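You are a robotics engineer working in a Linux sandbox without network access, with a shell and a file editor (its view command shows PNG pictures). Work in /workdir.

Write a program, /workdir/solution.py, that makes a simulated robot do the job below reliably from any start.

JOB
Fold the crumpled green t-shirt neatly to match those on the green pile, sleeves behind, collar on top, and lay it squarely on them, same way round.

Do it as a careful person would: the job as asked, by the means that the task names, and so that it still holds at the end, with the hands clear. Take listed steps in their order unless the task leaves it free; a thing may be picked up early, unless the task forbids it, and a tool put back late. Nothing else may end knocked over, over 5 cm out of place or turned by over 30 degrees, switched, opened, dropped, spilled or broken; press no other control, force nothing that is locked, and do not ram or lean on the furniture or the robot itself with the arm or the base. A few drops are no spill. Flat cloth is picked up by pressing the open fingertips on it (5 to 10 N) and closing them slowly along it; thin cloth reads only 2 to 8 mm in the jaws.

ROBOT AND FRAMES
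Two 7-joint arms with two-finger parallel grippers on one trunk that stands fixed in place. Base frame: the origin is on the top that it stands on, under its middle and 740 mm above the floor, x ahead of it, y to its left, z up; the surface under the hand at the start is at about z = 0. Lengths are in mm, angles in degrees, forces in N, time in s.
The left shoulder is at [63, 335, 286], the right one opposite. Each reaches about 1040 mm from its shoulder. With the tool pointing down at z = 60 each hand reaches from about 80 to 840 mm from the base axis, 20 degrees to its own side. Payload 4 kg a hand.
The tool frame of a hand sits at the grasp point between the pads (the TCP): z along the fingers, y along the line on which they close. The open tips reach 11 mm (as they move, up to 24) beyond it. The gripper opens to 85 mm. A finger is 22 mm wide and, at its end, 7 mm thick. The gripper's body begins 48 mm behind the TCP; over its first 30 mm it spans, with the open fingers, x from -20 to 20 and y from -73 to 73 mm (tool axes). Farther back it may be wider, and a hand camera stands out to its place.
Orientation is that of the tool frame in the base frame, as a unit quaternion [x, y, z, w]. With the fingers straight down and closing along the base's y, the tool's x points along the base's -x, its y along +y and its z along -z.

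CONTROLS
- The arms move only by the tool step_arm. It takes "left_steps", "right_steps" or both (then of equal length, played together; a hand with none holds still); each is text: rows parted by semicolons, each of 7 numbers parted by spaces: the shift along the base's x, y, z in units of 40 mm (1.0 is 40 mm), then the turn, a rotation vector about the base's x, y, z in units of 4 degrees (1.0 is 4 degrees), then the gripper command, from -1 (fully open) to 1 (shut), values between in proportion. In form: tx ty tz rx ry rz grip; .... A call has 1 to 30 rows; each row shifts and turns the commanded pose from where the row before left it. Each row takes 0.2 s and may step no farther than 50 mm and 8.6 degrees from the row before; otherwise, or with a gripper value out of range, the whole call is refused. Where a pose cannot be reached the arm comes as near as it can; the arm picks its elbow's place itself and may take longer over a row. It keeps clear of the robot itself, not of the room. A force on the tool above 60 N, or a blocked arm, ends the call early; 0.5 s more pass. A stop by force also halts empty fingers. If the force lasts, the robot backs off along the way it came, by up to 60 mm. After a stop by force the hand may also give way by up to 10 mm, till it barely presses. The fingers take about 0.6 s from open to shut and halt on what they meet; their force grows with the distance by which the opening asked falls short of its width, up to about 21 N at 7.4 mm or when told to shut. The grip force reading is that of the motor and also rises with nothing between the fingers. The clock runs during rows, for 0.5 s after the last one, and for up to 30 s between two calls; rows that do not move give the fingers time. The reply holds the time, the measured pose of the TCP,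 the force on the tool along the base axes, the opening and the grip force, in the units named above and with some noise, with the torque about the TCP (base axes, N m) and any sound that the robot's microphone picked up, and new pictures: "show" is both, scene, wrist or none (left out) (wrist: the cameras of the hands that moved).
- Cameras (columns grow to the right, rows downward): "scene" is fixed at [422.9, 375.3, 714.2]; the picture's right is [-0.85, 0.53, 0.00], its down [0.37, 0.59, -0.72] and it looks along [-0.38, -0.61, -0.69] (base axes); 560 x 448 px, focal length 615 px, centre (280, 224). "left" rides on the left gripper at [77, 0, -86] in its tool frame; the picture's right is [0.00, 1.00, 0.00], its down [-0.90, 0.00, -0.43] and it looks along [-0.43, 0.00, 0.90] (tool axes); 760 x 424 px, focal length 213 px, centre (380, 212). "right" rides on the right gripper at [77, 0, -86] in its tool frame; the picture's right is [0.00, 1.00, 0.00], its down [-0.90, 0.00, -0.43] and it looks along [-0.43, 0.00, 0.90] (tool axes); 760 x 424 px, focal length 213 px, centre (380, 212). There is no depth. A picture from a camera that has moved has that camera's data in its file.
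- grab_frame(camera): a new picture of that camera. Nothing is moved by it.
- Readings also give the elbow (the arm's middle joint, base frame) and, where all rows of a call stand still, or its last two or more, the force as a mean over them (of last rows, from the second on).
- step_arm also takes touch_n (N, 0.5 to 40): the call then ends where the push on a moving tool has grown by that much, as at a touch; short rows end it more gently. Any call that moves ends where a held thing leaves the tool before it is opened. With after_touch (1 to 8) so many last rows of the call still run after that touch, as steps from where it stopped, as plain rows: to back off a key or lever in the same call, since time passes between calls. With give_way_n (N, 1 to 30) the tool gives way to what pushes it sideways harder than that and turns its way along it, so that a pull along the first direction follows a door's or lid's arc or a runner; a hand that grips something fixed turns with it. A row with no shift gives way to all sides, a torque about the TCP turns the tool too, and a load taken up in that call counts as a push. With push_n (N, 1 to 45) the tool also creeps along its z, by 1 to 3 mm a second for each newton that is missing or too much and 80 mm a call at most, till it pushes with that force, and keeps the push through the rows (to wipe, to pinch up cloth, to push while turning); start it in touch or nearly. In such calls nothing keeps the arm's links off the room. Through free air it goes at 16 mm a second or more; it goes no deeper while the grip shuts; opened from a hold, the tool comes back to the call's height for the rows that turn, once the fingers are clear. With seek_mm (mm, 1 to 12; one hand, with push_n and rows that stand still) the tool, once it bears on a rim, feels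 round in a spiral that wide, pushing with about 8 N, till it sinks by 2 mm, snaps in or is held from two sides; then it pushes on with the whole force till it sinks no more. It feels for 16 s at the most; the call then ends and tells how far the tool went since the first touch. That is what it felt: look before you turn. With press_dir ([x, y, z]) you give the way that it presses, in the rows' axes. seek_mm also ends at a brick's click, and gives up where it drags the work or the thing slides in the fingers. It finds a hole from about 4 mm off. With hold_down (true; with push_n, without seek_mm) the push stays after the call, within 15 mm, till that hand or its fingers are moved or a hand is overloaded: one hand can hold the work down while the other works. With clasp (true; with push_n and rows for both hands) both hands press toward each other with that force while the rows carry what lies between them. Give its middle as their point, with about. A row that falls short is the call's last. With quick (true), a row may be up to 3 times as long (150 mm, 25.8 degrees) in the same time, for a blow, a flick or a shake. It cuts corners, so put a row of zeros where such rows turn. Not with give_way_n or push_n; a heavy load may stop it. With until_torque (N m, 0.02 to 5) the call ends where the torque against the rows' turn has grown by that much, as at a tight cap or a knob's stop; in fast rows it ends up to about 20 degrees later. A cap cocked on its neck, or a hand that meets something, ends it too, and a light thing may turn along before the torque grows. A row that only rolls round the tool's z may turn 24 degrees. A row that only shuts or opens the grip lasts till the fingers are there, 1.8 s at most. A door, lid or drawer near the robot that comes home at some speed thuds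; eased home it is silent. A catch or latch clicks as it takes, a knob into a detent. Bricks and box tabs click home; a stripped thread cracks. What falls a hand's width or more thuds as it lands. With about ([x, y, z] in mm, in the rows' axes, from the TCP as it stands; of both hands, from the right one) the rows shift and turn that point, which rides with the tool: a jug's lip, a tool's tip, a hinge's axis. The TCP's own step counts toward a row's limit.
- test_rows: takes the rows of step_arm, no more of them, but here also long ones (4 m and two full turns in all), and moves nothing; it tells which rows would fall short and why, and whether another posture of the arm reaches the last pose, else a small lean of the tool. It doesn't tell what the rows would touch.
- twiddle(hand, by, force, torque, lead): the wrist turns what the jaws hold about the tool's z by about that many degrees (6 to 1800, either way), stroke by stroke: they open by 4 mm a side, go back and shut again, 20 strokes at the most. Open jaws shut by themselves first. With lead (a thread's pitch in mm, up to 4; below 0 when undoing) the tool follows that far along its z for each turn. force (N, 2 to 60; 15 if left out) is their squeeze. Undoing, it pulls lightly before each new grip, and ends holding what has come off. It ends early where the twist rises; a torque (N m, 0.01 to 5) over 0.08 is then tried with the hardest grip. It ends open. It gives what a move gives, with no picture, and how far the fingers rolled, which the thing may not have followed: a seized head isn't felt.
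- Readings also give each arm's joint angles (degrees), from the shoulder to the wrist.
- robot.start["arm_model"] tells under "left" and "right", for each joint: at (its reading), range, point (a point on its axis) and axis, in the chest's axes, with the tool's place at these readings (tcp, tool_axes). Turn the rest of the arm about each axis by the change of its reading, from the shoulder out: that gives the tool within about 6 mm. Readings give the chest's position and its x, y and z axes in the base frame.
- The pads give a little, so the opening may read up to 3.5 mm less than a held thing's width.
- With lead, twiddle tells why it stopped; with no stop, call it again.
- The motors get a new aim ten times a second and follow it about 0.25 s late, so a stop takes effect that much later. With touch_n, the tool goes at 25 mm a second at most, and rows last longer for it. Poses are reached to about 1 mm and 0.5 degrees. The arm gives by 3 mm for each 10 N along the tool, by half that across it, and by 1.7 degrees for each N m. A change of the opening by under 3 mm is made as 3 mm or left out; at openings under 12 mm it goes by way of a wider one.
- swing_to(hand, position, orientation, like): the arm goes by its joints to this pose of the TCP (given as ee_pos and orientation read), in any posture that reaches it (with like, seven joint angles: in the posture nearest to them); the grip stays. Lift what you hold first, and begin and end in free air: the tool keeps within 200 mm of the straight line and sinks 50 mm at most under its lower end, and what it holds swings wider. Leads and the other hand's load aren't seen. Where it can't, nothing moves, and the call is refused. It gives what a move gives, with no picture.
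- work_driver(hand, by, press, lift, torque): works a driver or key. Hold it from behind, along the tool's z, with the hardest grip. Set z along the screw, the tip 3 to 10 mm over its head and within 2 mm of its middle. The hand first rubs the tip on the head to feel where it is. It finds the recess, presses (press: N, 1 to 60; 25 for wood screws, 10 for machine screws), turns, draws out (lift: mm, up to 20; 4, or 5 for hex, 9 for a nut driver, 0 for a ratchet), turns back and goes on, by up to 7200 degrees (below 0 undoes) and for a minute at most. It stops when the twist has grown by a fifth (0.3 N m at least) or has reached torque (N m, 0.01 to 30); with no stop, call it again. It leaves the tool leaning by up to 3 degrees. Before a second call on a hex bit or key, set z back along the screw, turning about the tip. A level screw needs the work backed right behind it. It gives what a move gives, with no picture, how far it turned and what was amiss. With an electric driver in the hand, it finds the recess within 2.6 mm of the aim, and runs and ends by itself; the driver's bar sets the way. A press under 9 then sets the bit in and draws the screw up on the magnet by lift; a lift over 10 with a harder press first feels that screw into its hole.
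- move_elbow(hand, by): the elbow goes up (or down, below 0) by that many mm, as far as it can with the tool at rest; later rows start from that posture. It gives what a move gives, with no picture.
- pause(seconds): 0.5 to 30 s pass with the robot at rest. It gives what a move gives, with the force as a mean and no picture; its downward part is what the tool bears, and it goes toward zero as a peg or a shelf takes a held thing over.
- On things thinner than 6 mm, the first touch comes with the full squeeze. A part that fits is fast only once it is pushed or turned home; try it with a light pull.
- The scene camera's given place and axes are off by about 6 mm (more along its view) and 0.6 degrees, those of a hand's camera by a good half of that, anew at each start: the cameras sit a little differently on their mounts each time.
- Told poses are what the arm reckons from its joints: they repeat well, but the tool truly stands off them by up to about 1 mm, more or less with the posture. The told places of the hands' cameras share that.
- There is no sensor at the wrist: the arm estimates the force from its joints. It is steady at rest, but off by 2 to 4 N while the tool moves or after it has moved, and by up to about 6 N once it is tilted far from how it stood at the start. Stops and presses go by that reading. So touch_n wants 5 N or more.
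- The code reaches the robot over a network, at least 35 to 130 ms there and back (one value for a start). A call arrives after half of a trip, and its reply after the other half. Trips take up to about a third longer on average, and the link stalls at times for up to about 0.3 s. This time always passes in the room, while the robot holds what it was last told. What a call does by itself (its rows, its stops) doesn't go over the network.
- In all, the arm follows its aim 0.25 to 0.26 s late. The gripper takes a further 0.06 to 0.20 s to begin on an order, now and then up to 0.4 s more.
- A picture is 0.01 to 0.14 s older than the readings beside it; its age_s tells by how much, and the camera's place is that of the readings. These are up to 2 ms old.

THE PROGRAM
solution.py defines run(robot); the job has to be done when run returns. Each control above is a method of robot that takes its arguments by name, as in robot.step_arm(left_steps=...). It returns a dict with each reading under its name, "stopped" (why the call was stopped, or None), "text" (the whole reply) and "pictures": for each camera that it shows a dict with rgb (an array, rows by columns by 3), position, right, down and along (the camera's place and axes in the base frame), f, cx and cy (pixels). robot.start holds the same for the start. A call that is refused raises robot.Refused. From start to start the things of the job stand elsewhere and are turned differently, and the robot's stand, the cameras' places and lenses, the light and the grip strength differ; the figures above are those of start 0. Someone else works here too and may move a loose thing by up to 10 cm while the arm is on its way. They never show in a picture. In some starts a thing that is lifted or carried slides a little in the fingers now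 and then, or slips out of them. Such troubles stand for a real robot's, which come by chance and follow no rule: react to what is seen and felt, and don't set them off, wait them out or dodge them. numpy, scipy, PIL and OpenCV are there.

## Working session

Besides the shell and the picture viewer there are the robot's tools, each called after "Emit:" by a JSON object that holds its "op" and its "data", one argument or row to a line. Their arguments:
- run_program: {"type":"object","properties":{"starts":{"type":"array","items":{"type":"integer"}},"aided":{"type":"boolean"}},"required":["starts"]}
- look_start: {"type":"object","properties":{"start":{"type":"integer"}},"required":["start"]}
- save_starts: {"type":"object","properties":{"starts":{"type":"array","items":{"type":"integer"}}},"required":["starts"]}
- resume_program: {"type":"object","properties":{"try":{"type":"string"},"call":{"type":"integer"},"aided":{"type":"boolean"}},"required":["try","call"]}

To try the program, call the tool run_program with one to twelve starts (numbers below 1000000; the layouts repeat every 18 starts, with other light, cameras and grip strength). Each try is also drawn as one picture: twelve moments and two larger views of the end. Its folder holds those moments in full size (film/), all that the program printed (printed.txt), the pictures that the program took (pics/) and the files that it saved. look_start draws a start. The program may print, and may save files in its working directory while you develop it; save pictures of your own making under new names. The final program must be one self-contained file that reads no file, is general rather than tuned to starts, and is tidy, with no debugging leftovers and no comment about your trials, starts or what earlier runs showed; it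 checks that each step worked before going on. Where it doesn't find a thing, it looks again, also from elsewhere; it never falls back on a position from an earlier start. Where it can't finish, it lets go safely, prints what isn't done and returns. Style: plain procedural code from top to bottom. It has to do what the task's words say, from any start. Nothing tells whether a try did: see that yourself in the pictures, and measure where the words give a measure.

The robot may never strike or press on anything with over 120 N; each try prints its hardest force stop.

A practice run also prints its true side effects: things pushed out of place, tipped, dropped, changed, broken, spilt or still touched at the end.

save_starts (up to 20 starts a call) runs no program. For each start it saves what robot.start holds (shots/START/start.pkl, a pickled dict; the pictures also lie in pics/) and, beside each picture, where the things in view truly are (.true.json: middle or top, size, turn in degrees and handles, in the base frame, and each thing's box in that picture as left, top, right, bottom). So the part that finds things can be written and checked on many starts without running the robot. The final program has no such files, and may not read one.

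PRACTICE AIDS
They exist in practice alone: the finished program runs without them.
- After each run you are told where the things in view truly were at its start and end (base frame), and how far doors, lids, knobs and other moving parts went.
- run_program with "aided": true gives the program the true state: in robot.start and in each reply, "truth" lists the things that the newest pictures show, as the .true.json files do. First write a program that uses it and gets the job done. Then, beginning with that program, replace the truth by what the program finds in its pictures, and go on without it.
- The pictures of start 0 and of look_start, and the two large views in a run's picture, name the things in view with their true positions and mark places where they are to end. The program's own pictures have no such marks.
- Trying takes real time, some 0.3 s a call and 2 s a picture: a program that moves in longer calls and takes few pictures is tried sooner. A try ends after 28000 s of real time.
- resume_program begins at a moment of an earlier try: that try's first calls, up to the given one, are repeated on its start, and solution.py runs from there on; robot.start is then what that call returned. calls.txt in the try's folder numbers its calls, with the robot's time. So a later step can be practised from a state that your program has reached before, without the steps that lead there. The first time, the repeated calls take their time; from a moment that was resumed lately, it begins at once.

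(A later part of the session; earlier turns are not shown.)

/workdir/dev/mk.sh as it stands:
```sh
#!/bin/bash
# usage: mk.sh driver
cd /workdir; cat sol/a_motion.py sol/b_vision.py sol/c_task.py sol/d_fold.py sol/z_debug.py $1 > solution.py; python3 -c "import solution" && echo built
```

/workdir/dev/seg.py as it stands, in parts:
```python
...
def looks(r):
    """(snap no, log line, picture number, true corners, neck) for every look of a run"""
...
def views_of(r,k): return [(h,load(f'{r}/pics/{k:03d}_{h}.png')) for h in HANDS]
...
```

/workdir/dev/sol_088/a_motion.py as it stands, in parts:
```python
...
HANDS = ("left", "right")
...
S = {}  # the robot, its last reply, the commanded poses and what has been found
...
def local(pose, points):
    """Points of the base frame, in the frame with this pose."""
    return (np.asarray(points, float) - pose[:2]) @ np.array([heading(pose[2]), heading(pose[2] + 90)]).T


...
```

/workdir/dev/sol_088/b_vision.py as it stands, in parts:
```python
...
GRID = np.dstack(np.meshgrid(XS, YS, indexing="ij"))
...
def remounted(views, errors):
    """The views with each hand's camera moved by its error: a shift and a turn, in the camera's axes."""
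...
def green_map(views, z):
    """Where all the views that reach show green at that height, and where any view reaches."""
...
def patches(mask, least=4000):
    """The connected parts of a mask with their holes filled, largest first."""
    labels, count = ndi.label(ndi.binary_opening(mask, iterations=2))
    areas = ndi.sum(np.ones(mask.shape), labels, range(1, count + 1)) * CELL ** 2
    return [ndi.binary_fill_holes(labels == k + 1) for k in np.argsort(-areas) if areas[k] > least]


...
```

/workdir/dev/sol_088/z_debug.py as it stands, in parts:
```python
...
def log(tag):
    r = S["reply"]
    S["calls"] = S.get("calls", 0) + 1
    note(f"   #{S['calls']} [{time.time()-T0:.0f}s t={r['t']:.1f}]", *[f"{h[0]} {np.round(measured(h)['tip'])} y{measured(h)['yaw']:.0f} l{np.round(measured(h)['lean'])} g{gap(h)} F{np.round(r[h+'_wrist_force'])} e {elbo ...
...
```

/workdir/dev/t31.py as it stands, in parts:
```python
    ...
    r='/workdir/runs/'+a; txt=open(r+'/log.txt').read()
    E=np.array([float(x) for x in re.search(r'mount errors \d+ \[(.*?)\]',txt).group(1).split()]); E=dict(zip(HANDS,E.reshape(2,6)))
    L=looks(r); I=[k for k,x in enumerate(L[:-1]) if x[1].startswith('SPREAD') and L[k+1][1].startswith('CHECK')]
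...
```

View /workdir/v/a.png

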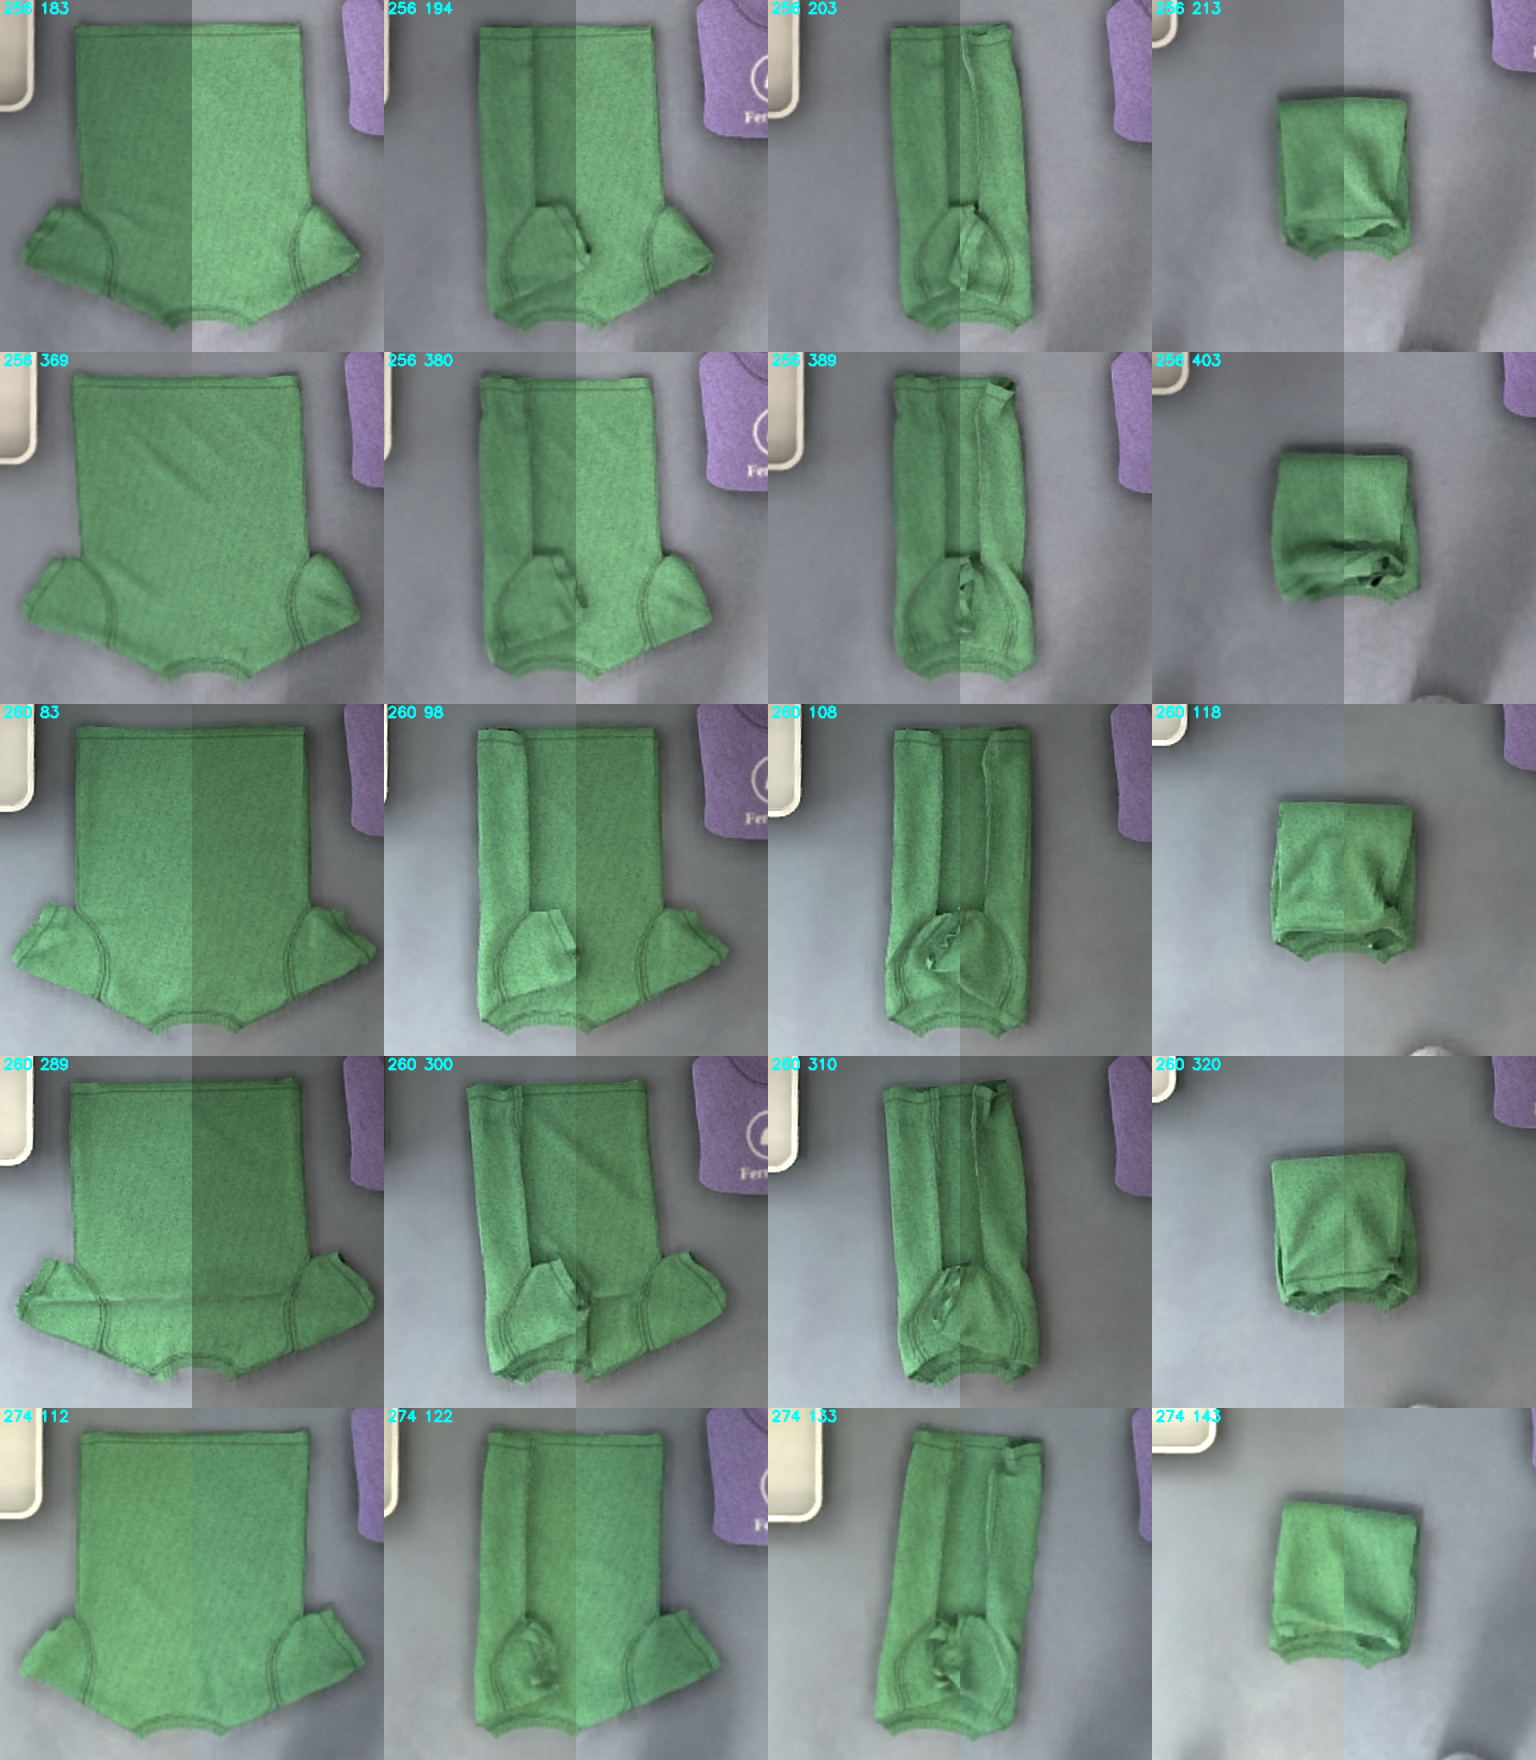

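```bash
cd /workdir; cat > dev/t32.py <<'EOF'
import sys,re,glob
for r in sorted(sum([glob.glob(f'/workdir/runs/{a}*') for a in sys.argv[2:]],[]),key=lambda r:int(r.split('start')[1])%18):
    L=open(r+'/log.txt').read().split('\n')
    idx=[i for i,l in enumerate(L) if l.startswith('CHECK a side')]
    for n,i in enumerate(idx):
        second='110:-2' not in L[i] and '110:-1' not in L[i]
        if second!=(sys.argv[1]=='2'): continue
        j=max(k for k in range(i) if 'chosen' in L[k])
        calls=[l for l in L[j:i] if l.startswith('   #')]
        held=[l for l in calls if all(0.7<float(g)<9 for g in re.findall(r' g([\d.]+) F',l))]
        f=lambda l:' | '.join(re.sub(r'\s+',' ',' '.join(x)) for x in re.findall(r'([lr]) (\[.*?\]) (y-?\d+) (l\[.*?\]) (g[\d.]+)',l)).replace('.]',']').replace('. ',' ')
        print(r[-3:],int(r.split('start')[1])%18,f(held[0]),'=>',f(held[-1]),'  ',' '.join(L[i].split(']')[1].split()[1:8]))
EOF
python3 dev/t32.py 2 088 078
```

```text
216 0 l [ 577 -184 17] y0 l[8 3] g2.5 | r [ 336 -274 18] y180 l[3 2] g2.8 => l [ 576 -122 15] y4 l[ 1 -32] g2.5 | r [329 -46 15] y184 l[ 16 -32] g2.8    0.93 50:-87/89 110:-86/86 180:-86/82 250:-85/83 310:-86/80 370:-81/81
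253 1 l [ 561 -137 17] y1 l[0 3] g2.4 | r [ 320 -226 17] y180 l[3 3] g3.6 => l [558 -69 16] y5 l[ 2 -31] g2.4 | r [311 -6 15] y184 l[ 17 -32] g3.6    0.951 50:-87/83 110:-87/86 180:-85/87 250:-85/88 310:-86/86 370:-82/84
256 4 l [ 580 -338 23] y-28 l[ 27 -12] g3.1 | r [ 331 -394 16] y182 l[-0 3] g2.7 => l [ 576 -268 16] y36 l[ 2 -32] g3.1 | r [ 321 -244 15] y186 l[ 2 -32] g2.7    0.891 50:-76/86 110:-75/83 180:-75/86 250:-74/86 310:-71/87 370:-66/84
256 4 l [ 575 -334 23] y-14 l[34 -7] g2.0 | r [ 331 -395 16] y180 l[2 3] g3.5 => l [ 572 -270 16] y20 l[ 1 -32] g2.0 | r [ 324 -233 15] y184 l[ 17 -32] g3.5    0.892 50:-85/87 110:-79/85 180:-73/85 250:-73/87 310:-67/87 370:-61/87
274 4 l [ 570 -340 22] y-17 l[33 -7] g2.0 | r [ 321 -403 15] y178 l[1 3] g2.0 => l [ 569 -253 15] y17 l[ -0 -32] g2.0 | r [ 322 -193 14] y182 l[ 16 -32] g2.0    0.946 50:-88/86 110:-86/86 180:-86/83 250:-84/84 310:-84/85 370:-79/81
220 4 l [ 571 -331 21] y-13 l[35 -6] g2.3 | r [ 331 -425 16] y182 l[4 3] g2.8 => l [ 566 -253 13] y21 l[ 2 -32] g2.3 | r [ 316 -194 14] y186 l[ 18 -31] g2.8    0.941 50:-86/88 110:-86/86 180:-86/84 250:-83/85 310:-81/85 370:-75/87
238 4 l [ 566 -333 22] y-15 l[32 -7] g2.4 | r [ 321 -391 16] y179 l[1 3] g3.2 => l [ 565 -273 15] y18 l[ 1 -32] g2.4 | r [ 317 -230 15] y183 l[ 16 -32] g3.2    0.9 50:-82/88 110:-83/85 180:-80/86 250:-77/85 310:-70/88 370:-65/87
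222 6 l [ 608 -186 19] y1 l[15 2] g1.9 | r [ 369 -287 17] y181 l[8 2] g3.2 => l [ 605 -130 16] y5 l[ 2 -32] g1.9 | r [357 -59 13] y185 l[ 17 -32] g2.9    0.966 50:-85/91 110:-88/92 180:-88/88 250:-87/85 310:-86/86 370:-82/86
259 7 l [ 568 -357 21] y-22 l[ 33 -11] g2.0 | r [ 330 -461 16] y188 l[-0 2] g2.6 => l [ 554 -277 14] y41 l[ 5 -32] g2.0 | r [ 295 -258 15] y192 l[ 6 -32] g2.3    0.964 50:-86/89 110:-89/86 180:-88/85 250:-86/86 310:-87/87 370:-82/88
277 7 l [ 559 -342 24] y-17 l[33 -8] g1.9 | r [ 311 -421 16] y178 l[1 2] g1.9 => l [ 559 -269 16] y17 l[ -0 -32] g1.9 | r [ 312 -191 14] y182 l[ 15 -32] g1.6    0.924 50:-87/85 110:-83/87 180:-86/84 250:-86/82 310:-85/77 370:-79/69
241 7 l [ 566 -340 22] y-17 l[32 -8] g2.0 | r [ 318 -404 16] y178 l[2 2] g2.8 => l [ 566 -255 14] y17 l[ -0 -32] g2.0 | r [ 320 -185 15] y182 l[ 15 -33] g2.8    0.945 50:-85/85 110:-84/86 180:-85/84 250:-85/84 310:-84/85 370:-85/86
223 7 l [ 565 -333 23] y-16 l[32 -7] g2.0 | r [ 320 -410 15] y180 l[1 2] g2.5 => l [ 563 -246 15] y18 l[ 1 -32] g2.0 | r [ 315 -185 13] y183 l[ 16 -33] g2.5    0.959 50:-88/88 110:-86/86 180:-88/86 250:-87/88 310:-85/85 370:-79/87
260 8 l [ 569 -343 24] y-15 l[36 -8] g1.9 | r [ 326 -421 16] y180 l[3 3] g3.5 => l [ 566 -262 16] y19 l[ 1 -32] g1.9 | r [ 319 -203 14] y184 l[ 17 -32] g3.2    0.956 50:-87/89 110:-85/87 180:-86/84 250:-86/84 310:-84/84 370:-81/87
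260 8 l [ 576 -336 23] y-11 l[37 -6] g2.9 | r [ 338 -428 18] y183 l[6 3] g2.9 => l [ 570 -266 15] y22 l[ 3 -32] g2.4 | r [ 319 -215 15] y187 l[ 18 -31] g2.9    0.917 50:-85/86 110:-84/84 180:-81/85 250:-83/85 310:-79/85 370:-71/87
278 8 l [ 568 -338 21] y-16 l[34 -7] g2.0 | r [ 322 -402 16] y179 l[1 2] g2.0 => l [ 567 -268 14] y18 l[ 1 -32] g2.0 | r [ 317 -217 15] y183 l[ 16 -33] g2.0    0.923 50:-77/88 110:-83/86 180:-84/83 250:-87/84 310:-87/82 370:-82/84
242 8 l [ 578 -332 22] y-13 l[35 -6] g2.3 | r [ 337 -410 17] y183 l[4 3] g1.9 => l [ 572 -260 15] y21 l[ 2 -32] g1.9 | r [ 323 -218 15] y187 l[ 18 -31] g1.9    0.953 50:-86/88 110:-86/86 180:-87/83 250:-85/85 310:-84/85 370:-78/86
224 8 l [ 574 -328 23] y-15 l[33 -6] g2.3 | r [ 330 -426 17] y181 l[4 3] g2.0 => l [ 573 -278 16] y19 l[ 1 -32] g2.3 | r [ 322 -201 14] y184 l[ 16 -32] g2.0    0.955 50:-87/85 110:-86/84 180:-84/86 250:-83/87 310:-88/84 370:-86/84
262 10 l [ 323 -114 16] y-1 l[-0 2] g2.5 | r [565 -41 17] y359 l[0 3] g2.0 => l [319 104 15] y3 l[ 1 -32] g2.5 | r [564 38 17] y363 l[ 5 -28] g2.0    0.957 50:-86/88 110:-87/87 180:-84/85 250:-84/86 310:-87/87 370:-84/84
265 13 l [ 611 -139 20] y1 l[7 3] g2.4 | r [ 373 -221 20] y180 l[13 2] g2.4 => l [608 -55 17] y4 l[ 1 -32] g2.4 | r [364 -6 16] y184 l[ 16 -32] g2.4    0.954 50:-86/88 110:-88/88 180:-87/87 250:-87/87 310:-82/88 370:-80/82
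266 14 l [606 -88 19] y1 l[0 3] g2.1 | r [ 367 -147 20] y182 l[15 3] g3.6 => l [602 -11 18] y5 l[ 2 -32] g2.1 | r [358 16 15] y185 l[ 17 -32] g3.3    0.962 50:-86/88 110:-86/88 180:-87/85 250:-87/87 310:-85/85 370:-81/85
231 15 l [ 569 -186 17] y-1 l[8 2] g2.5 | r [ 329 -272 17] y179 l[2 3] g3.7 => l [ 568 -122 14] y3 l[ 0 -32] g1.9 | r [327 -50 16] y183 l[ 15 -32] g3.7    0.939 50:-86/92 110:-87/89 180:-87/87 250:-84/84 310:-85/83 370:-82/84
268 16 l [ 606 -282 19] y-15 l[28 -5] g2.0 | r [ 360 -362 17] y180 l[7 3] g2.4 => l [ 604 -197 13] y19 l[ 1 -32] g2.4 | r [ 352 -143 14] y184 l[ 16 -32] g2.0    0.916 50:-83/85 110:-76/86 180:-79/85 250:-77/87 310:-78/86 370:-73/83
286 16 l [ 606 -294 23] y-15 l[29 -6] g2.0 | r [ 361 -337 17] y181 l[6 3] g3.6 => l [ 603 -223 17] y19 l[ 1 -32] g2.0 | r [ 356 -202 15] y184 l[ 16 -32] g3.6    0.946 50:-84/86 110:-84/84 180:-82/84 250:-86/86 310:-86/86 370:-82/84
250 16 l [ 564 -312 19] y-15 l[27 -5] g1.9 | r [ 320 -408 16] y180 l[1 3] g2.2 => l [ 562 -250 14] y19 l[ 1 -32] g1.9 | r [ 311 -168 14] y184 l[ 17 -32] g2.2    0.96 50:-86/88 110:-89/91 180:-88/90 250:-89/89 310:-88/86 370:-85/81
232 16 l [ 601 -288 22] y-13 l[28 -5] g2.4 | r [ 356 -370 17] y181 l[6 2] g3.2 => l [ 597 -223 16] y20 l[ 2 -32] g2.4 | r [ 346 -175 15] y185 l[ 17 -32] g2.7    0.929 50:-82/86 110:-81/84 180:-81/81 250:-82/82 310:-85/85 370:-84/85
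233 17 l [ 606 -197 19] y-0 l[16 1] g2.4 | r [ 365 -280 18] y180 l[8 2] g2.4 => l [ 603 -122 15] y4 l[ 1 -32] g2.4 | r [358 -60 15] y184 l[ 16 -32] g2.4    0.948 50:-88/88 110:-88/86 180:-86/86 250:-84/86 310:-85/83 370:-81/83
```

```bash
cd /workdir; cat > dev/t33.py <<'EOF'
from seg import *
from multiprocessing import Pool
def one(r):
    txt=open(r+'/log.txt').read(); lines=txt.split('\n')
    E=np.array([float(x) for x in re.search(r'mount errors \d+ \[(.*?)\]',txt).group(1).split()]); E=dict(zip(HANDS,E.reshape(2,6)))
    L=looks(r); out=f"{r[-3:]} L{int(r[-3:])%18:2d} "
    for k,(sn,l,pic,_,_) in enumerate(L):
        if not l.startswith('SPREAD'): continue
        i=lines.index(l.rstrip('\n'))
        if not lines[i+1].startswith('   flat?') or float(lines[i+1].split()[1])<0.9: continue
        whole=np.array([float(x) for x in re.findall(r'\[(.*?)\]',lines[i+1])[1].split()])
        views=remounted(views_of(r,pic),E); green,seen=green_map(views,4)
        shirt=[p for p in patches(green,6000) if (p&S['pile']['mask']).sum()<0.2*S['pile']['mask'].sum()][0]
        f=local(whole,GRID[shirt]); v=f[abs(f[:,0]-118)<3,1]
        ok=k+1<len(L) and L[k+1][1].startswith('CHECK')
        if not lines[i+2].startswith('   flat ') and float(lines[i+1].split()[1])<0.93: continue
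        out+=f"[{v.max():.0f}/{-v.min():.0f} {lines[i+2][8:] if lines[i+2].startswith('   flat ') else 'place'}]{'*' if ok else ''} "
    felt=[float(x) for x in re.findall(r'felt ([\d.]+)',txt)]
    for m,fh in zip(re.findall(r'INSPECT (\d+) .*?shift (\[.*?\])',txt)[::-1],felt[::-1]): out+=f" => rise {int(m[0])-fh:.0f} {m[1]}"
    return out
R=sorted(sum([glob.glob(f'/workdir/runs/{a}*') for a in sys.argv[1:]],[]),key=lambda r:int(r.split('start')[1])%18)
with Pool(8) as p: print('\n'.join(p.map(one,R)))
EOF
cd dev; nproc; time python3 t33.py 069 078 088
```

```text
2
216 L 0 [218/214 0.944 1.0 376]*  => rise 17 [-19.2  -8.1]
253 L 1 [216/218 0.945 0.81 371] [218/220 0.963 0.92 380]*  => rise 22 [ 3.4 -9.4]
200 L 2 [214/222 place] [220/218 0.956 0.85 378]*  => rise 24 [17.1  2. ]
201 L 3 [221/220 place] [217/219 0.958 1.0 384]*  => rise 23 [ 7.  -6.8]
202 L 4 [214/213 0.937 0.63 357] [217/219 0.962 1.0 381] [217/219 0.962 1.0 382] [220/220 0.957 1.0 382]*  => rise 35 [ -5.2 -15.5]
220 L 4 [210/221 0.937 0.81 359] [219/224 place] [221/223 0.952 0.98 386] [219/225 0.95 0.98 384] [221/230 place] [219/228 place] [220/224 0.95 1.0 389]*  => rise 27 [-1.1 -0.6]
238 L 4 [206/188 0.925 0.83 372]*  => rise 32 [ 3.3 -2.1]
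256 L 4 [210/171 0.913 0.9 376] [213/185 0.934 0.92 381]* [216/191 0.93 0.88 383]* 
274 L 4 [178/210 0.918 0.81 368] [193/213 0.941 0.94 380]*  => rise 33 [ 9.3 -6.7]
203 L 5 [209/219 0.927 0.77 356] [219/222 place] [218/224 0.955 0.94 385]*  => rise 24 [ 0.2 -0.5]
204 L 6 [214/222 0.936 0.85 370] [217/221 0.949 1.0 381]*  => rise 29 [-8.6 -7.1]
222 L 6 [212/217 0.936 0.98 375]*  => rise 29 [ -9.4 -13.9]
205 L 7 [216/219 0.952 0.92 377]*  => rise 38 [-3.5 -8.6]
241 L 7 [217/217 0.958 1.0 381]*  => rise 27 [-15.3  -4.7]
223 L 7 [218/216 0.938 1.0 371] [219/221 place] [219/219 0.96 1.0 384]*  => rise 30 [1.9 5.2]
259 L 7 [218/208 place] [218/216 place] [219/219 place] [217/219 place] [212/209 0.941 0.9 373]*  => rise 29 [-6.7  2. ]
277 L 7 [215/223 place] [221/227 place] [222/226 place] [226/228 place] [222/224 0.963 1.0 384]*  => rise 30 [-14.  -10.5]
206 L 8 [217/207 0.932 0.98 374]*  => rise 27 [-14.7 -16.2]
242 L 8 [211/207 0.94 0.92 380]*  => rise 30 [4.2 4.3]
224 L 8 [219/225 0.956 1.0 383]*  => rise 32 [-5. -5.]
260 L 8 [218/218 0.969 1.0 382]* [218/220 0.944 0.71 369] [218/221 0.952 0.85 373]*  => rise 31 [-9.3  1.5] => rise 35 [-5.6 -3.5]
278 L 8 [212/202 0.943 0.96 374]*  => rise 30 [-20.1  -4.8]
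207 L 9 [217/215 place] [218/221 0.96 1.0 386]*  => rise 20 [ 4.4 -0.6]
208 L10 [164/171 0.942 0.79 373] [214/195 0.957 1.0 383]*  => rise 26 [ 2.8 -5.7]
262 L10 [199/209 0.934 0.83 368] [214/212 0.95 0.88 384]*  => rise 22 [-3.6  0.9]
209 L11 [214/224 0.951 1.0 380]*  => rise 28 [ 2.9 -1.6]
210 L12 [216/214 place] [219/219 0.963 1.0 383]*  => rise 26 [ -6.5 -14.1]
211 L13 [215/170 0.922 0.92 380]*  => rise 23 [11.2 -7.6]
265 L13 [217/219 place] [220/220 0.964 1.0 386]*  => rise 24 [-5.7 -7.4]
266 L14 [182/166 0.916 0.62 352] [215/219 0.928 0.69 358] [218/226 0.936 0.6 364] [211/165 0.93 0.94 383]*  => rise 28 [-7.  -4.7]
231 L15 [208/208 0.933 0.88 375]*  => rise 28 [-27.4   0.7]
250 L16 [215/225 0.937 0.85 373]*  => rise 22 [-11.1  -4.3]
232 L16 [210/178 0.918 0.79 375] [213/211 0.947 0.98 381]*  => rise 33 [ 0.5 -6.4]
268 L16 [205/209 0.914 0.88 372] [214/220 place] [216/218 0.954 0.98 384]*  => rise 30 [-5.7 -4. ]
286 L16 [214/164 0.912 0.92 376] [209/179 0.927 0.85 373]*  => rise 30 [-8.  -4.7]
233 L17 [213/219 0.942 0.96 376]*  => rise 22 [-11.6  -9.8]
real	0m6.269s
user	0m10.813s
sys	0m1.184s
```

```bash
cd /workdir; for r in 085_start224 088_start260 088_start274 088_start259 088_start253; do echo == $r; n=$(grep -n "chosen" runs/$r/log.txt | tail -1 | cut -d: -f1); tail -n +$n runs/$r/log.txt | head -12 | sed 's/\[[0-9]*s t=[0-9.]*\]//; s/  */ /g' | cut -c1-210; done; cat dev/x_far.py dev/res.sh dev/g1.py
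```

```text
== 085_start224
 chosen 1 -22 26 [(272, array([ 6.9, -29.7])), (272, array([ 6. , 10.3]))]
 #2 l [ 357. -166. 99.] y273 l[ 7. -30.] g64.4 F[ 0. -0. 2.] e -11 j 56 33 6 110 -61 18 -89 | r [ 367. -297. 99.] y272 l[ 6. 10.] g55.1 F[-1. 3. 1.] e 49 j -27 17 -26 132 -6 27 100 |
 #3 l [ 357. -167. 32.] y272 l[ 7. -30.] g64.4 F[ 1. -1. 1.] e 94 j 35 45 -26 111 -75 -4 -65 | r [ 367. -297. 32.] y272 l[ 6. 10.] g55.1 F[-1. -0. 2.] e 62 j -22 29 -21 137 -2 10 98 |
 #4 l [ 357. -167. 4.] y272 l[ 7. -30.] g64.4 F[ 0. -2. 4.] e 139 j 28 52 -36 111 -65 -14 -70 | r [ 368. -297. 1.] y272 l[ 6. 10.] g55.1 F[0. 1. 3.] e 65 j -20 35 -19 138 -1 3 98 |
 #5 l [ 387. -166. 18.] y272 l[ 7. -30.] g6.9 F[-0. -2. 2.] e 69 j 37 46 -18 108 -74 3 -64 | r [ 393. -296. 16.] y272 l[ 6. 10.] g7.6 F[-2. 1. 0.] e 61 j -19 33 -19 133 -1 10 96 |
 #6 l [ 501. -161. 249.] y272 l[ 6. -30.] g6.9 F[ 0. -2. 1.] e -46 j 52 33 22 78 -40 54 -108 | r [ 508. -292. 248.] y272 l[ 6. 10.] g7.3 F[-1. 1. -2.] e 41 j -20 18 -22 94 -3 63 92 |
 #7 l [ 169. -569. 249.] y254 l[-13. -46.] g5.0 F[ 0. -3. 1.] e -15 j 78 62 13 31 -44 51 -133 | r [ 170. -703. 249.] y263 l[-17. -1.] g7.3 F[3. 2. 0.] e 3 j -60 18 2 93 15 77 140 |
 #8 l [ 269. -568. 176.] y260 l[ -9. -48.] g5.0 F[-1. -2. 1.] e -11 j 71 67 10 33 -47 44 -127 | r [ 270. -702. 172.] y270 l[-22. -1.] g7.3 F[-2. 2. 1.] e 8 j -49 33 -1 88 18 75 131 |
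 #9 l [ 321. -568. 84.] y263 l[ -6. -49.] g5.0 F[-0. -3. 4.] e -6 j 67 76 7 30 -49 38 -122 | r [ 321. -702. 77.] y270 l[-28. -1.] g7.3 F[2. 2. 5.] e 1 j -41 48 1 81 18 73 123 |
 #10 l [ 375. -567. 172.] y263 l[ 9. -48.] g37.0 F[-1. -4. 3.] e -24 j 72 69 19 31 -41 36 -132 | r [ 376. -701. 161.] y270 l[-12. -0.] g36.0 F[-0. 2. 0.] e 16 j -47 36 -4 79 11 73 129 |
 truth [[356, -601, 88], [364, -690, 81], [291, -610, 81], [284, -681, 71]] neck [351.0, -625.0, 86.0] open 0.27 top 109.0
 #11 l [342. 333. 300.] y180 l[0. 0.] g85.1 F[0. 0. 0.] e 29 j 44 -6 40 108 4 77 -5 | r [ 330. -631. 131.] y180 l[-0. 0.] g84.8 F[ 0. -0. -0.] e -25 j -38 24 14 108 -7 50 56 |
== 088_start260
 chosen 96 -14 26 [(273, array([ 7. , -29.7])), (273, array([5.4, 0.3]))]
 #253 l [ 361. -164. 101.] y273 l[ 7. -29.] g65.6 F[-1. -0. -0.] e 5 j 51 33 0 109 -51 16 -97 | r [ 368. -295. 100.] y273 l[ 6. -0.] g67.2 F[-0. 1. 1.] e 17 j 0 14 -9 132 6 28 80 |
 #254 l [ 361. -165. 34.] y273 l[ 7. -30.] g65.6 F[-1. 1. 0.] e 76 j 37 44 -21 111 -57 -1 -85 | r [ 367. -295. 32.] y273 l[6. 0.] g67.2 F[-1. 1. -2.] e 15 j 4 26 -4 137 11 12 75 |
 #255 l [ 361. -165. 4.] y273 l[ 7. -30.] g65.9 F[-1. 0. 2.] e 111 j 32 50 -28 111 -54 -8 -85 | r [ 368. -295. -3.] y273 l[6. 0.] g67.2 F[-1. 2. 2.] e 6 j 7 33 0 138 13 3 73 |
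 #256 l [ 391. -163. 19.] y273 l[ 7. -30.] g6.4 F[-2. 1. 1.] e 73 j 35 47 -19 107 -56 2 -83 | r [ 399. -293. 12.] y273 l[ 6. -0.] g7.7 F[-0. 2. -1.] e 15 j 4 31 -3 132 13 11 74 |
 #257 l [ 250. -571. 250.] y259 l[ -0. -47.] g6.4 F[-1. 0. -0.] e -14 j 76 61 12 32 -32 44 -140 | r [ 251. -704. 249.] y270 l[-5. -0.] g7.2 F[ 0. 1. -0.] e -9 j -54 19 8 90 2 73 151 |
 #258 l [ 321. -572. 88.] y263 l[ -8. -52.] g6.4 F[ 0. 0. -0.] e 12 j 64 76 -4 31 -44 36 -118 | r [ 322. -704. 78.] y270 l[-28. -0.] g7.2 F[0. 2. 2.] e -23 j -37 48 10 80 13 73 128 |
 #259 l [ 376. -571. 172.] y263 l[ 8. -50.] g36.0 F[-1. 1. 1.] e -13 j 69 69 11 31 -36 34 -132 | r [ 376. -705. 163.] y270 l[-11. -0.] g36.8 F[ 0. 1. -1.] e -9 j -41 36 6 79 5 72 134 |
 #260 l [339. 331. 302.] y180 l[0. 0.] g85.1 F[-1. -2. -0.] e 21 j 31 -5 28 108 3 77 -3 | r [ 330. -634. 132.] y180 l[-0. 0.] g85.1 F[-0. 0. -0.] e -49 j -31 25 24 108 -12 51 61 |
 #261 l [340. 331. 302.] y180 l[0. 0.] g85.1 F[-1. -2. -1.] e 20 j 31 -5 28 107 3 77 -3 | r [ 358. -634. 133.] y180 l[-0. -0.] g85.1 F[-1. 1. -0.] e -52 j -28 27 25 104 -14 52 59 |
 #262 l [340. 331. 302.] y180 l[0. 0.] g85.1 F[-1. -2. -1.] e 20 j 31 -5 28 107 3 77 -3 | r [ 292. -588. 291.] y180 l[-0. -0.] g85.1 F[0. 1. 0.] e -14 j -24 6 27 100 -3 76 52 |
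 #263 l [339. 331. 302.] y180 l[0. 0.] g85.1 F[-1. -2. -1.] e 21 j 31 -5 28 108 3 77 -3 | r [ 292. -678. 291.] y180 l[-0. 0.] g85.1 F[-1. 1. -1.] e -41 j -34 16 31 87 -8 79 65 |
== 088_start274
 chosen 102 -14 26 [(263, array([ 0.3, -30.3])), (263, array([ 4.8, -0.6]))]
 #112 l [ 363. -121. 101.] y262 l[ 1. -30.] g85.1 F[-2. -1. 0.] e 33 j 36 33 -10 111 -48 21 -83 | r [ 353. -253. 101.] y263 l[ 5. -1.] g75.2 F[1. 0. 0.] e 24 j 5 15 -13 132 11 30 56 |
 #113 l [ 363. -121. 33.] y262 l[ 1. -30.] g85.1 F[-1. -1. 2.] e 82 j 28 44 -22 113 -54 8 -71 | r [ 353. -254. 32.] y263 l[ 5. -0.] g75.2 F[0. 1. 1.] e 20 j 12 26 -6 136 19 14 48 |
 #114 l [ 364. -122. -3.] y263 l[ 1. -30.] g85.1 F[-2. -0. 6.] e 119 j 23 51 -30 113 -54 0 -67 | r [ 354. -253. -5.] y263 l[ 5. -0.] g75.6 F[-1. 0. 4.] e 4 j 17 33 1 138 21 4 46 |
 #115 l [ 407. -127. 11.] y263 l[ 1. -30.] g9.6 F[-2. -0. 2.] e 71 j 28 48 -18 106 -53 12 -70 | r [ 390. -257. 10.] y263 l[ 5. -1.] g7.9 F[1. 2. 0.] e 19 j 11 32 -4 132 21 13 48 |
 #116 l [ 189. -567. 240.] y255 l[ -9. -46.] g9.6 F[-2. -1. -1.] e -2 j 76 60 4 34 -32 45 -136 | r [ 186. -703. 237.] y265 l[-13. 0.] g7.3 F[2. 3. 0.] e -6 j -57 18 7 95 10 73 145 |
 #117 l [ 304. -567. 86.] y262 l[ -9. -50.] g9.6 F[-2. -3. 2.] e 16 j 64 75 -6 33 -40 35 -119 | r [ 302. -704. 77.] y270 l[-28. -0.] g7.3 F[2. 1. 2.] e -10 j -40 46 5 84 17 71 126 |
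 #118 l [ 360. -567. 171.] y262 l[ 7. -49.] g37.0 F[-2. -1. 1.] e -10 j 70 68 9 33 -32 34 -133 | r [ 356. -703. 162.] y270 l[-11. -0.] g35.6 F[-1. 1. -1.] e 6 j -47 34 -1 83 9 71 132 |
 #119 l [341. 334. 301.] y180 l[-0. -0.] g85.1 F[-1. -2. 1.] e 15 j 25 -4 24 107 2 77 -1 | r [ 326. -632. 132.] y180 l[ 0. -0.] g85.1 F[ 0. 1. -1.] e -33 j -36 24 17 108 -9 50 58 |
 #120 l [341. 333. 302.] y180 l[-0. -0.] g85.1 F[-1. -2. 1.] e 15 j 25 -4 24 107 2 77 -1 | r [ 354. -632. 133.] y180 l[ 0. -0.] g85.1 F[-0. 1. -1.] e -36 j -33 25 18 105 -10 51 56 |
 #121 l [341. 333. 301.] y180 l[-0. -0.] g85.1 F[-1. -2. 1.] e 15 j 25 -4 24 107 2 77 -1 | r [ 288. -586. 291.] y180 l[ 0. -0.] g85.1 F[ 1. 0. -1.] e -8 j -30 5 20 100 -2 75 51 |
 #122 l [341. 333. 302.] y180 l[-0. -0.] g85.1 F[-2. -2. 1.] e 15 j 25 -4 24 107 2 77 -1 | r [ 288. -677. 291.] y180 l[-0. 0.] g85.1 F[ 0. 2. -0.] e -30 j -39 15 24 88 -6 78 63 |
== 088_start259
 chosen 108 -14 26 [(275, array([ 8.1, -29.4])), (275, array([5. , 0.5]))]
 #251 l [ 338. -199. 99.] y275 l[ 8. -30.] g68.6 F[-1. -0. 2.] e 12 j 55 34 -2 107 -41 12 -114 | r [ 346. -330. 100.] y275 l[5. 0.] g73.3 F[ 0. -0. 1.] e 35 j -20 14 -22 134 10 28 85 |
 #252 l [ 338. -200. 33.] y275 l[ 8. -30.] g68.6 F[-1. -0. 3.] e 60 j 46 44 -16 109 -43 -1 -107 | r [ 346. -330. 33.] y275 l[5. 1.] g73.3 F[-1. 1. 1.] e 32 j -10 25 -11 140 22 12 74 |
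 #253 l [ 338. -200. 2.] y275 l[ 8. -30.] g69.3 F[-0. -0. 5.] e 82 j 43 49 -21 109 -41 -7 -106 | r [ 347. -330. -5.] y275 l[5. 0.] g73.6 F[0. 0. 5.] e 11 j -2 33 -2 142 24 1 72 |
 #254 l [ 369. -197. 16.] y275 l[ 8. -30.] g7.3 F[0. 0. 2.] e 67 j 42 47 -17 106 -41 0 -105 | r [ 381. -327. 11.] y275 l[5. 0.] g9.2 F[-0. 1. 1.] e 29 j -7 31 -8 135 23 10 72 |
 #255 l [ 198. -571. 243.] y256 l[ -9. -48.] g6.9 F[ 0. -1. 3.] e 5 j 74 61 0 34 -30 44 -136 | r [ 193. -705. 243.] y265 l[-13. 0.] g8.9 F[ 1. 1. -1.] e 9 j -62 19 -2 93 12 75 142 |
 #256 l [ 319. -572. 85.] y263 l[ -9. -52.] g6.9 F[0. 0. 2.] e 23 j 62 77 -11 32 -39 33 -117 | r [ 315. -707. 77.] y269 l[-28. 0.] g8.2 F[-0. 1. 3.] e 10 j -44 48 -2 80 20 75 122 |
 #257 l [ 375. -572. 166.] y263 l[ 7. -50.] g36.0 F[-0. -0. 4.] e -4 j 68 70 6 31 -31 33 -132 | r [ 369. -708. 161.] y269 l[-11. -0.] g36.0 F[-0. 1. -1.] e 20 j -49 36 -6 80 12 73 129 |
 #258 l [343. 333. 300.] y180 l[0. 0.] g85.1 F[-1. -0. -1.] e 13 j 22 -4 21 107 2 77 -1 | r [ 330. -636. 132.] y179 l[ 0. -0.] g85.1 F[0. 0. 0.] e -23 j -39 24 13 107 -7 50 54 |
 #259 l [342. 333. 299.] y180 l[-0. 0.] g85.1 F[-1. 0. -1.] e 12 j 22 -4 21 107 2 77 -1 | r [ 358. -636. 132.] y179 l[ 0. -0.] g85.1 F[-0. 0. -1.] e -23 j -37 26 12 104 -7 51 51 |
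 #260 l [342. 334. 299.] y180 l[-0. 0.] g85.1 F[ 1. 0. -0.] e 13 j 22 -4 21 107 2 77 -1 | r [ 292. -590. 290.] y180 l[ 0. -0.] g85.1 F[-0. -1. -0.] e -5 j -36 6 14 99 -2 75 50 |
 #261 l [342. 334. 299.] y180 l[-0. 0.] g85.1 F[ 1. 0. -0.] e 13 j 22 -4 21 107 2 77 -1 | r [ 293. -681. 292.] y180 l[0. 0.] g85.1 F[-1. 1. -0.] e -21 j -44 16 17 87 -5 78 62 |
== 088_start253
 chosen 79 -11 13 [(271, array([ 6.5, -9.9])), (271, array([6.1, 0.1]))]
 #96 l [239. 40. 100.] y271 l[ 7. -10.] g55.9 F[-0. 1. -2.] e 2 j 60 14 1 134 1 20 -150 | r [238. -96. 100.] y271 l[ 6. -0.] g58.8 F[-0. -0. 0.] e 38 j 40 16 -21 132 20 32 13 |
 #97 l [239. 41. 32.] y271 l[ 7. -10.] g55.9 F[ 1. 1. -1.] e 3 j 59 27 1 138 0 3 -149 | r [238. -96. 32.] y270 l[ 6. -0.] g58.8 F[-1. 0. 0.] e 30 j 50 26 -10 137 34 17 -1 |
 #98 l [239. 41. 1.] y271 l[ 7. -10.] g55.9 F[1. 0. 3.] e 3 j 59 33 1 140 -1 -5 -148 | r [238. -96. -1.] y270 l[ 6. -0.] g59.2 F[-1. -0. 5.] e 4 j 59 32 1 138 39 8 -6 |
 #99 l [264. 41. 16.] y271 l[ 6. -10.] g5.5 F[ 2. -1. -2.] e 11 j 52 30 -2 137 1 1 -146 | r [265. -96. 14.] y271 l[6. 0.] g5.2 F[-1. 0. 0.] e 24 j 49 30 -6 136 38 13 0 |
 #100 l [ 200. -364. 250.] y258 l[-12. -14.] g5.5 F[ 0. 1. -1.] e 32 j 67 53 -17 33 -2 83 -154 | r [ 198. -500. 249.] y270 l[-13. 10.] g5.2 F[-2. 1. -0.] e -3 j -32 4 16 112 2 80 138 |
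 #101 l [ 324. -364. 80.] y268 l[-24. -21.] g5.5 F[2. 2. 1.] e 39 j 51 71 -21 32 -12 74 -142 | r [ 324. -500. 77.] y270 l[-28. 10.] g5.2 F[-1. 1. 2.] e -24 j -22 40 10 99 -1 70 122 |
 #102 l [ 379. -364. 165.] y268 l[ -5. -19.] g35.5 F[ 1. -1. 0.] e 25 j 56 61 -13 31 -2 74 -149 | r [ 378. -500. 163.] y270 l[-11. 4.] g36.0 F[-1. 0. -1.] e -12 j -21 24 8 101 -1 67 119 |
 #103 l [340. 332. 299.] y180 l[-0. -0.] g85.2 F[ 0. -1. -1.] e -4 j -15 -3 -13 106 -1 77 2 | r [ 329. -431. 130.] y180 l[-0. 0.] g85.2 F[0. 1. 0.] e -28 j 1 11 26 128 -7 42 30 |
 #104 l [340. 332. 299.] y180 l[-0. -0.] g85.2 F[ 0. -1. -1.] e -4 j -15 -3 -13 106 -1 77 2 | r [ 357. -431. 130.] y180 l[0. 0.] g85.2 F[-0. 0. -1.] e -33 j 2 14 25 124 -9 44 29 |
 #105 l [340. 332. 299.] y180 l[-0. -0.] g85.2 F[ 0. 1. -1.] e -4 j -15 -3 -13 106 -1 77 2 | r [ 290. -386. 289.] y180 l[-0. 0.] g85.2 F[-0. 0. 0.] e 30 j 9 -10 19 114 3 76 9 |
 #106 l [340. 332. 299.] y180 l[-0. -0.] g85.2 F[ 0. 1. -1.] e -4 j -15 -3 -13 106 -1 77 2 | r [ 291. -475. 289.] y180 l[-0. 0.] g85.2 F[-0. 1. -0.] e 25 j 3 -6 32 110 3 75 28 |
ERR = dict(zip(HANDS, np.array([float(x) for x in __import__("re").search(r'mount errors \d+ \[(.*?)\]', open("/workdir/runs/" + RUN + "/log.txt").read()).group(1).split()]).reshape(2, 6)))
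def carry_and_release(stations):
    for a, b in ((0, 4), (4, -11), (-11, -8), (-8, -4)):
        play(stations[a:b], show="both" if WATCH else None)
    play(stations[-4:]); truth()
def run(robot):
    begin(robot); S["mount errors"] = ERR; S["pile height"] = 60.0
    length, half = S["pile"]["size"] * (1, 0.5)
    try:
        shirt, pose = check(np.array([float(x) for x in __import__("re").findall(r"CHECK the folded shirt \[(.*?)\]", open("/workdir/runs/" + RUN + "/log.txt").read())[-1].split()]), outline_with((1, -1), half, length + 8), "the folded shirt", 0.85)
        perform(plan_stack(shirt, pose, 68), 4.5); smooth(); inspect()
    except Trouble as e: note("TROUBLE", e)
    admire()
#!/bin/bash
# usage: res.sh RUN [extra driver]  -> solution.py that goes on with RUN's maps
cd /workdir; cat dev/g1.py > /tmp/drv.py; cat >> /tmp/drv.py <<EOT
_begin2 = begin
def begin(robot):
    import pickle
    _begin2(robot); S.update(pickle.load(open("/workdir/runs/$1/maps.pkl", "rb"))); save_maps()
EOT
[ -n "$2" ] && cat $2 >> /tmp/drv.py
dev/mk.sh /tmp/drv.py
ATTEMPTS = 8
LIMIT = 3600
job = run
class Late(Exception): pass
_pull_hem = pull_hem
def pull_hem(*a):
    if not _pull_hem(*a):
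        note("DEV pull_hem had no plan"); return False
    return True
_survey = survey
def survey():
    _survey(); save_maps()
_tips_of = tips_of
def tips_of(shirt):
    import pickle
    pickle.dump(np.packbits(shirt), open(f"mask{S.get('snaps', 0) + 1:02d}.pkl", "wb"))
    if time.time() - T0 > LIMIT: raise Late()
    return _tips_of(shirt)
def run(robot):
    try: job(robot)
    except Late: print("DEV: cut off"); return
    if "spot" in S: admire()
```

```bash
cd /workdir; cat > dev/t34.py <<'EOF'
import sys,re,glob
rows=[]
for r in sum([glob.glob(f'/workdir/runs/{a}*') for a in sys.argv[1:]],[]):
    L=open(r+'/log.txt').read().split('\n')
    for i,l in enumerate(L):
        m=re.match(r'INSPECT (\d+) .*?shift (\[.*?\])',l)
        if not m: continue
        j=max(k for k in range(i) if 'chosen' in L[k])
        felt=[float(x.split()[1]) for x in L[:i] if x.startswith('felt')] or [60]
        calls=[x for x in L[j:i] if x.startswith('   #')]
        G=[[float(g) for g in re.findall(r' g([\d.]+) F',x)] for x in calls]
        held=[(g,x) for g,x in zip(G,calls) if all(.7<a<12 for a in g)]
        P=lambda x:[[float(a) for a in p.split()] for p in re.findall(r'[lr] \[(.*?)\] y',x)]
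        d=lambda x:((P(x)[0][0]-P(x)[1][0])**2+(P(x)[0][1]-P(x)[1][1])**2)**.5
        ck=[x.split(' u ')[1] for x in L[:i] if x.startswith('CHECK the')][-3:]
        ln=[float(x.split('/')[1])-float(x.split('/')[0]) for x in ck]
        lean=re.findall(r' l\[(.*?)\]',held[-1][1]); l0=re.findall(r' l\[(.*?)\]',held[0][1])
        rows.append((int(m.group(1))-felt[-1],f"{r[-12:]} L{int(r[-3:])%18:2d} open {G[0]} grip {held[0][0]} len {ln} span {d(held[0][1]):.0f}->{d(held[-1][1]):.0f} lean {[x.split()[1] for x in l0]}->{[x.split()[1] for x in lean]} shift {m.group(2)}".replace("'","")))
for a,b in sorted(rows): print(f'{a:.0f}',b)
EOF
python3 dev/t34.py 069 078 088 073 077 08[2-7]
```

```text
Traceback (most recent call last):
  File "/workdir/dev/t34.py", line 8, in <module>
    j=max(k for k in range(i) if 'chosen' in L[k])
ValueError: max() iterable argument is empty
```

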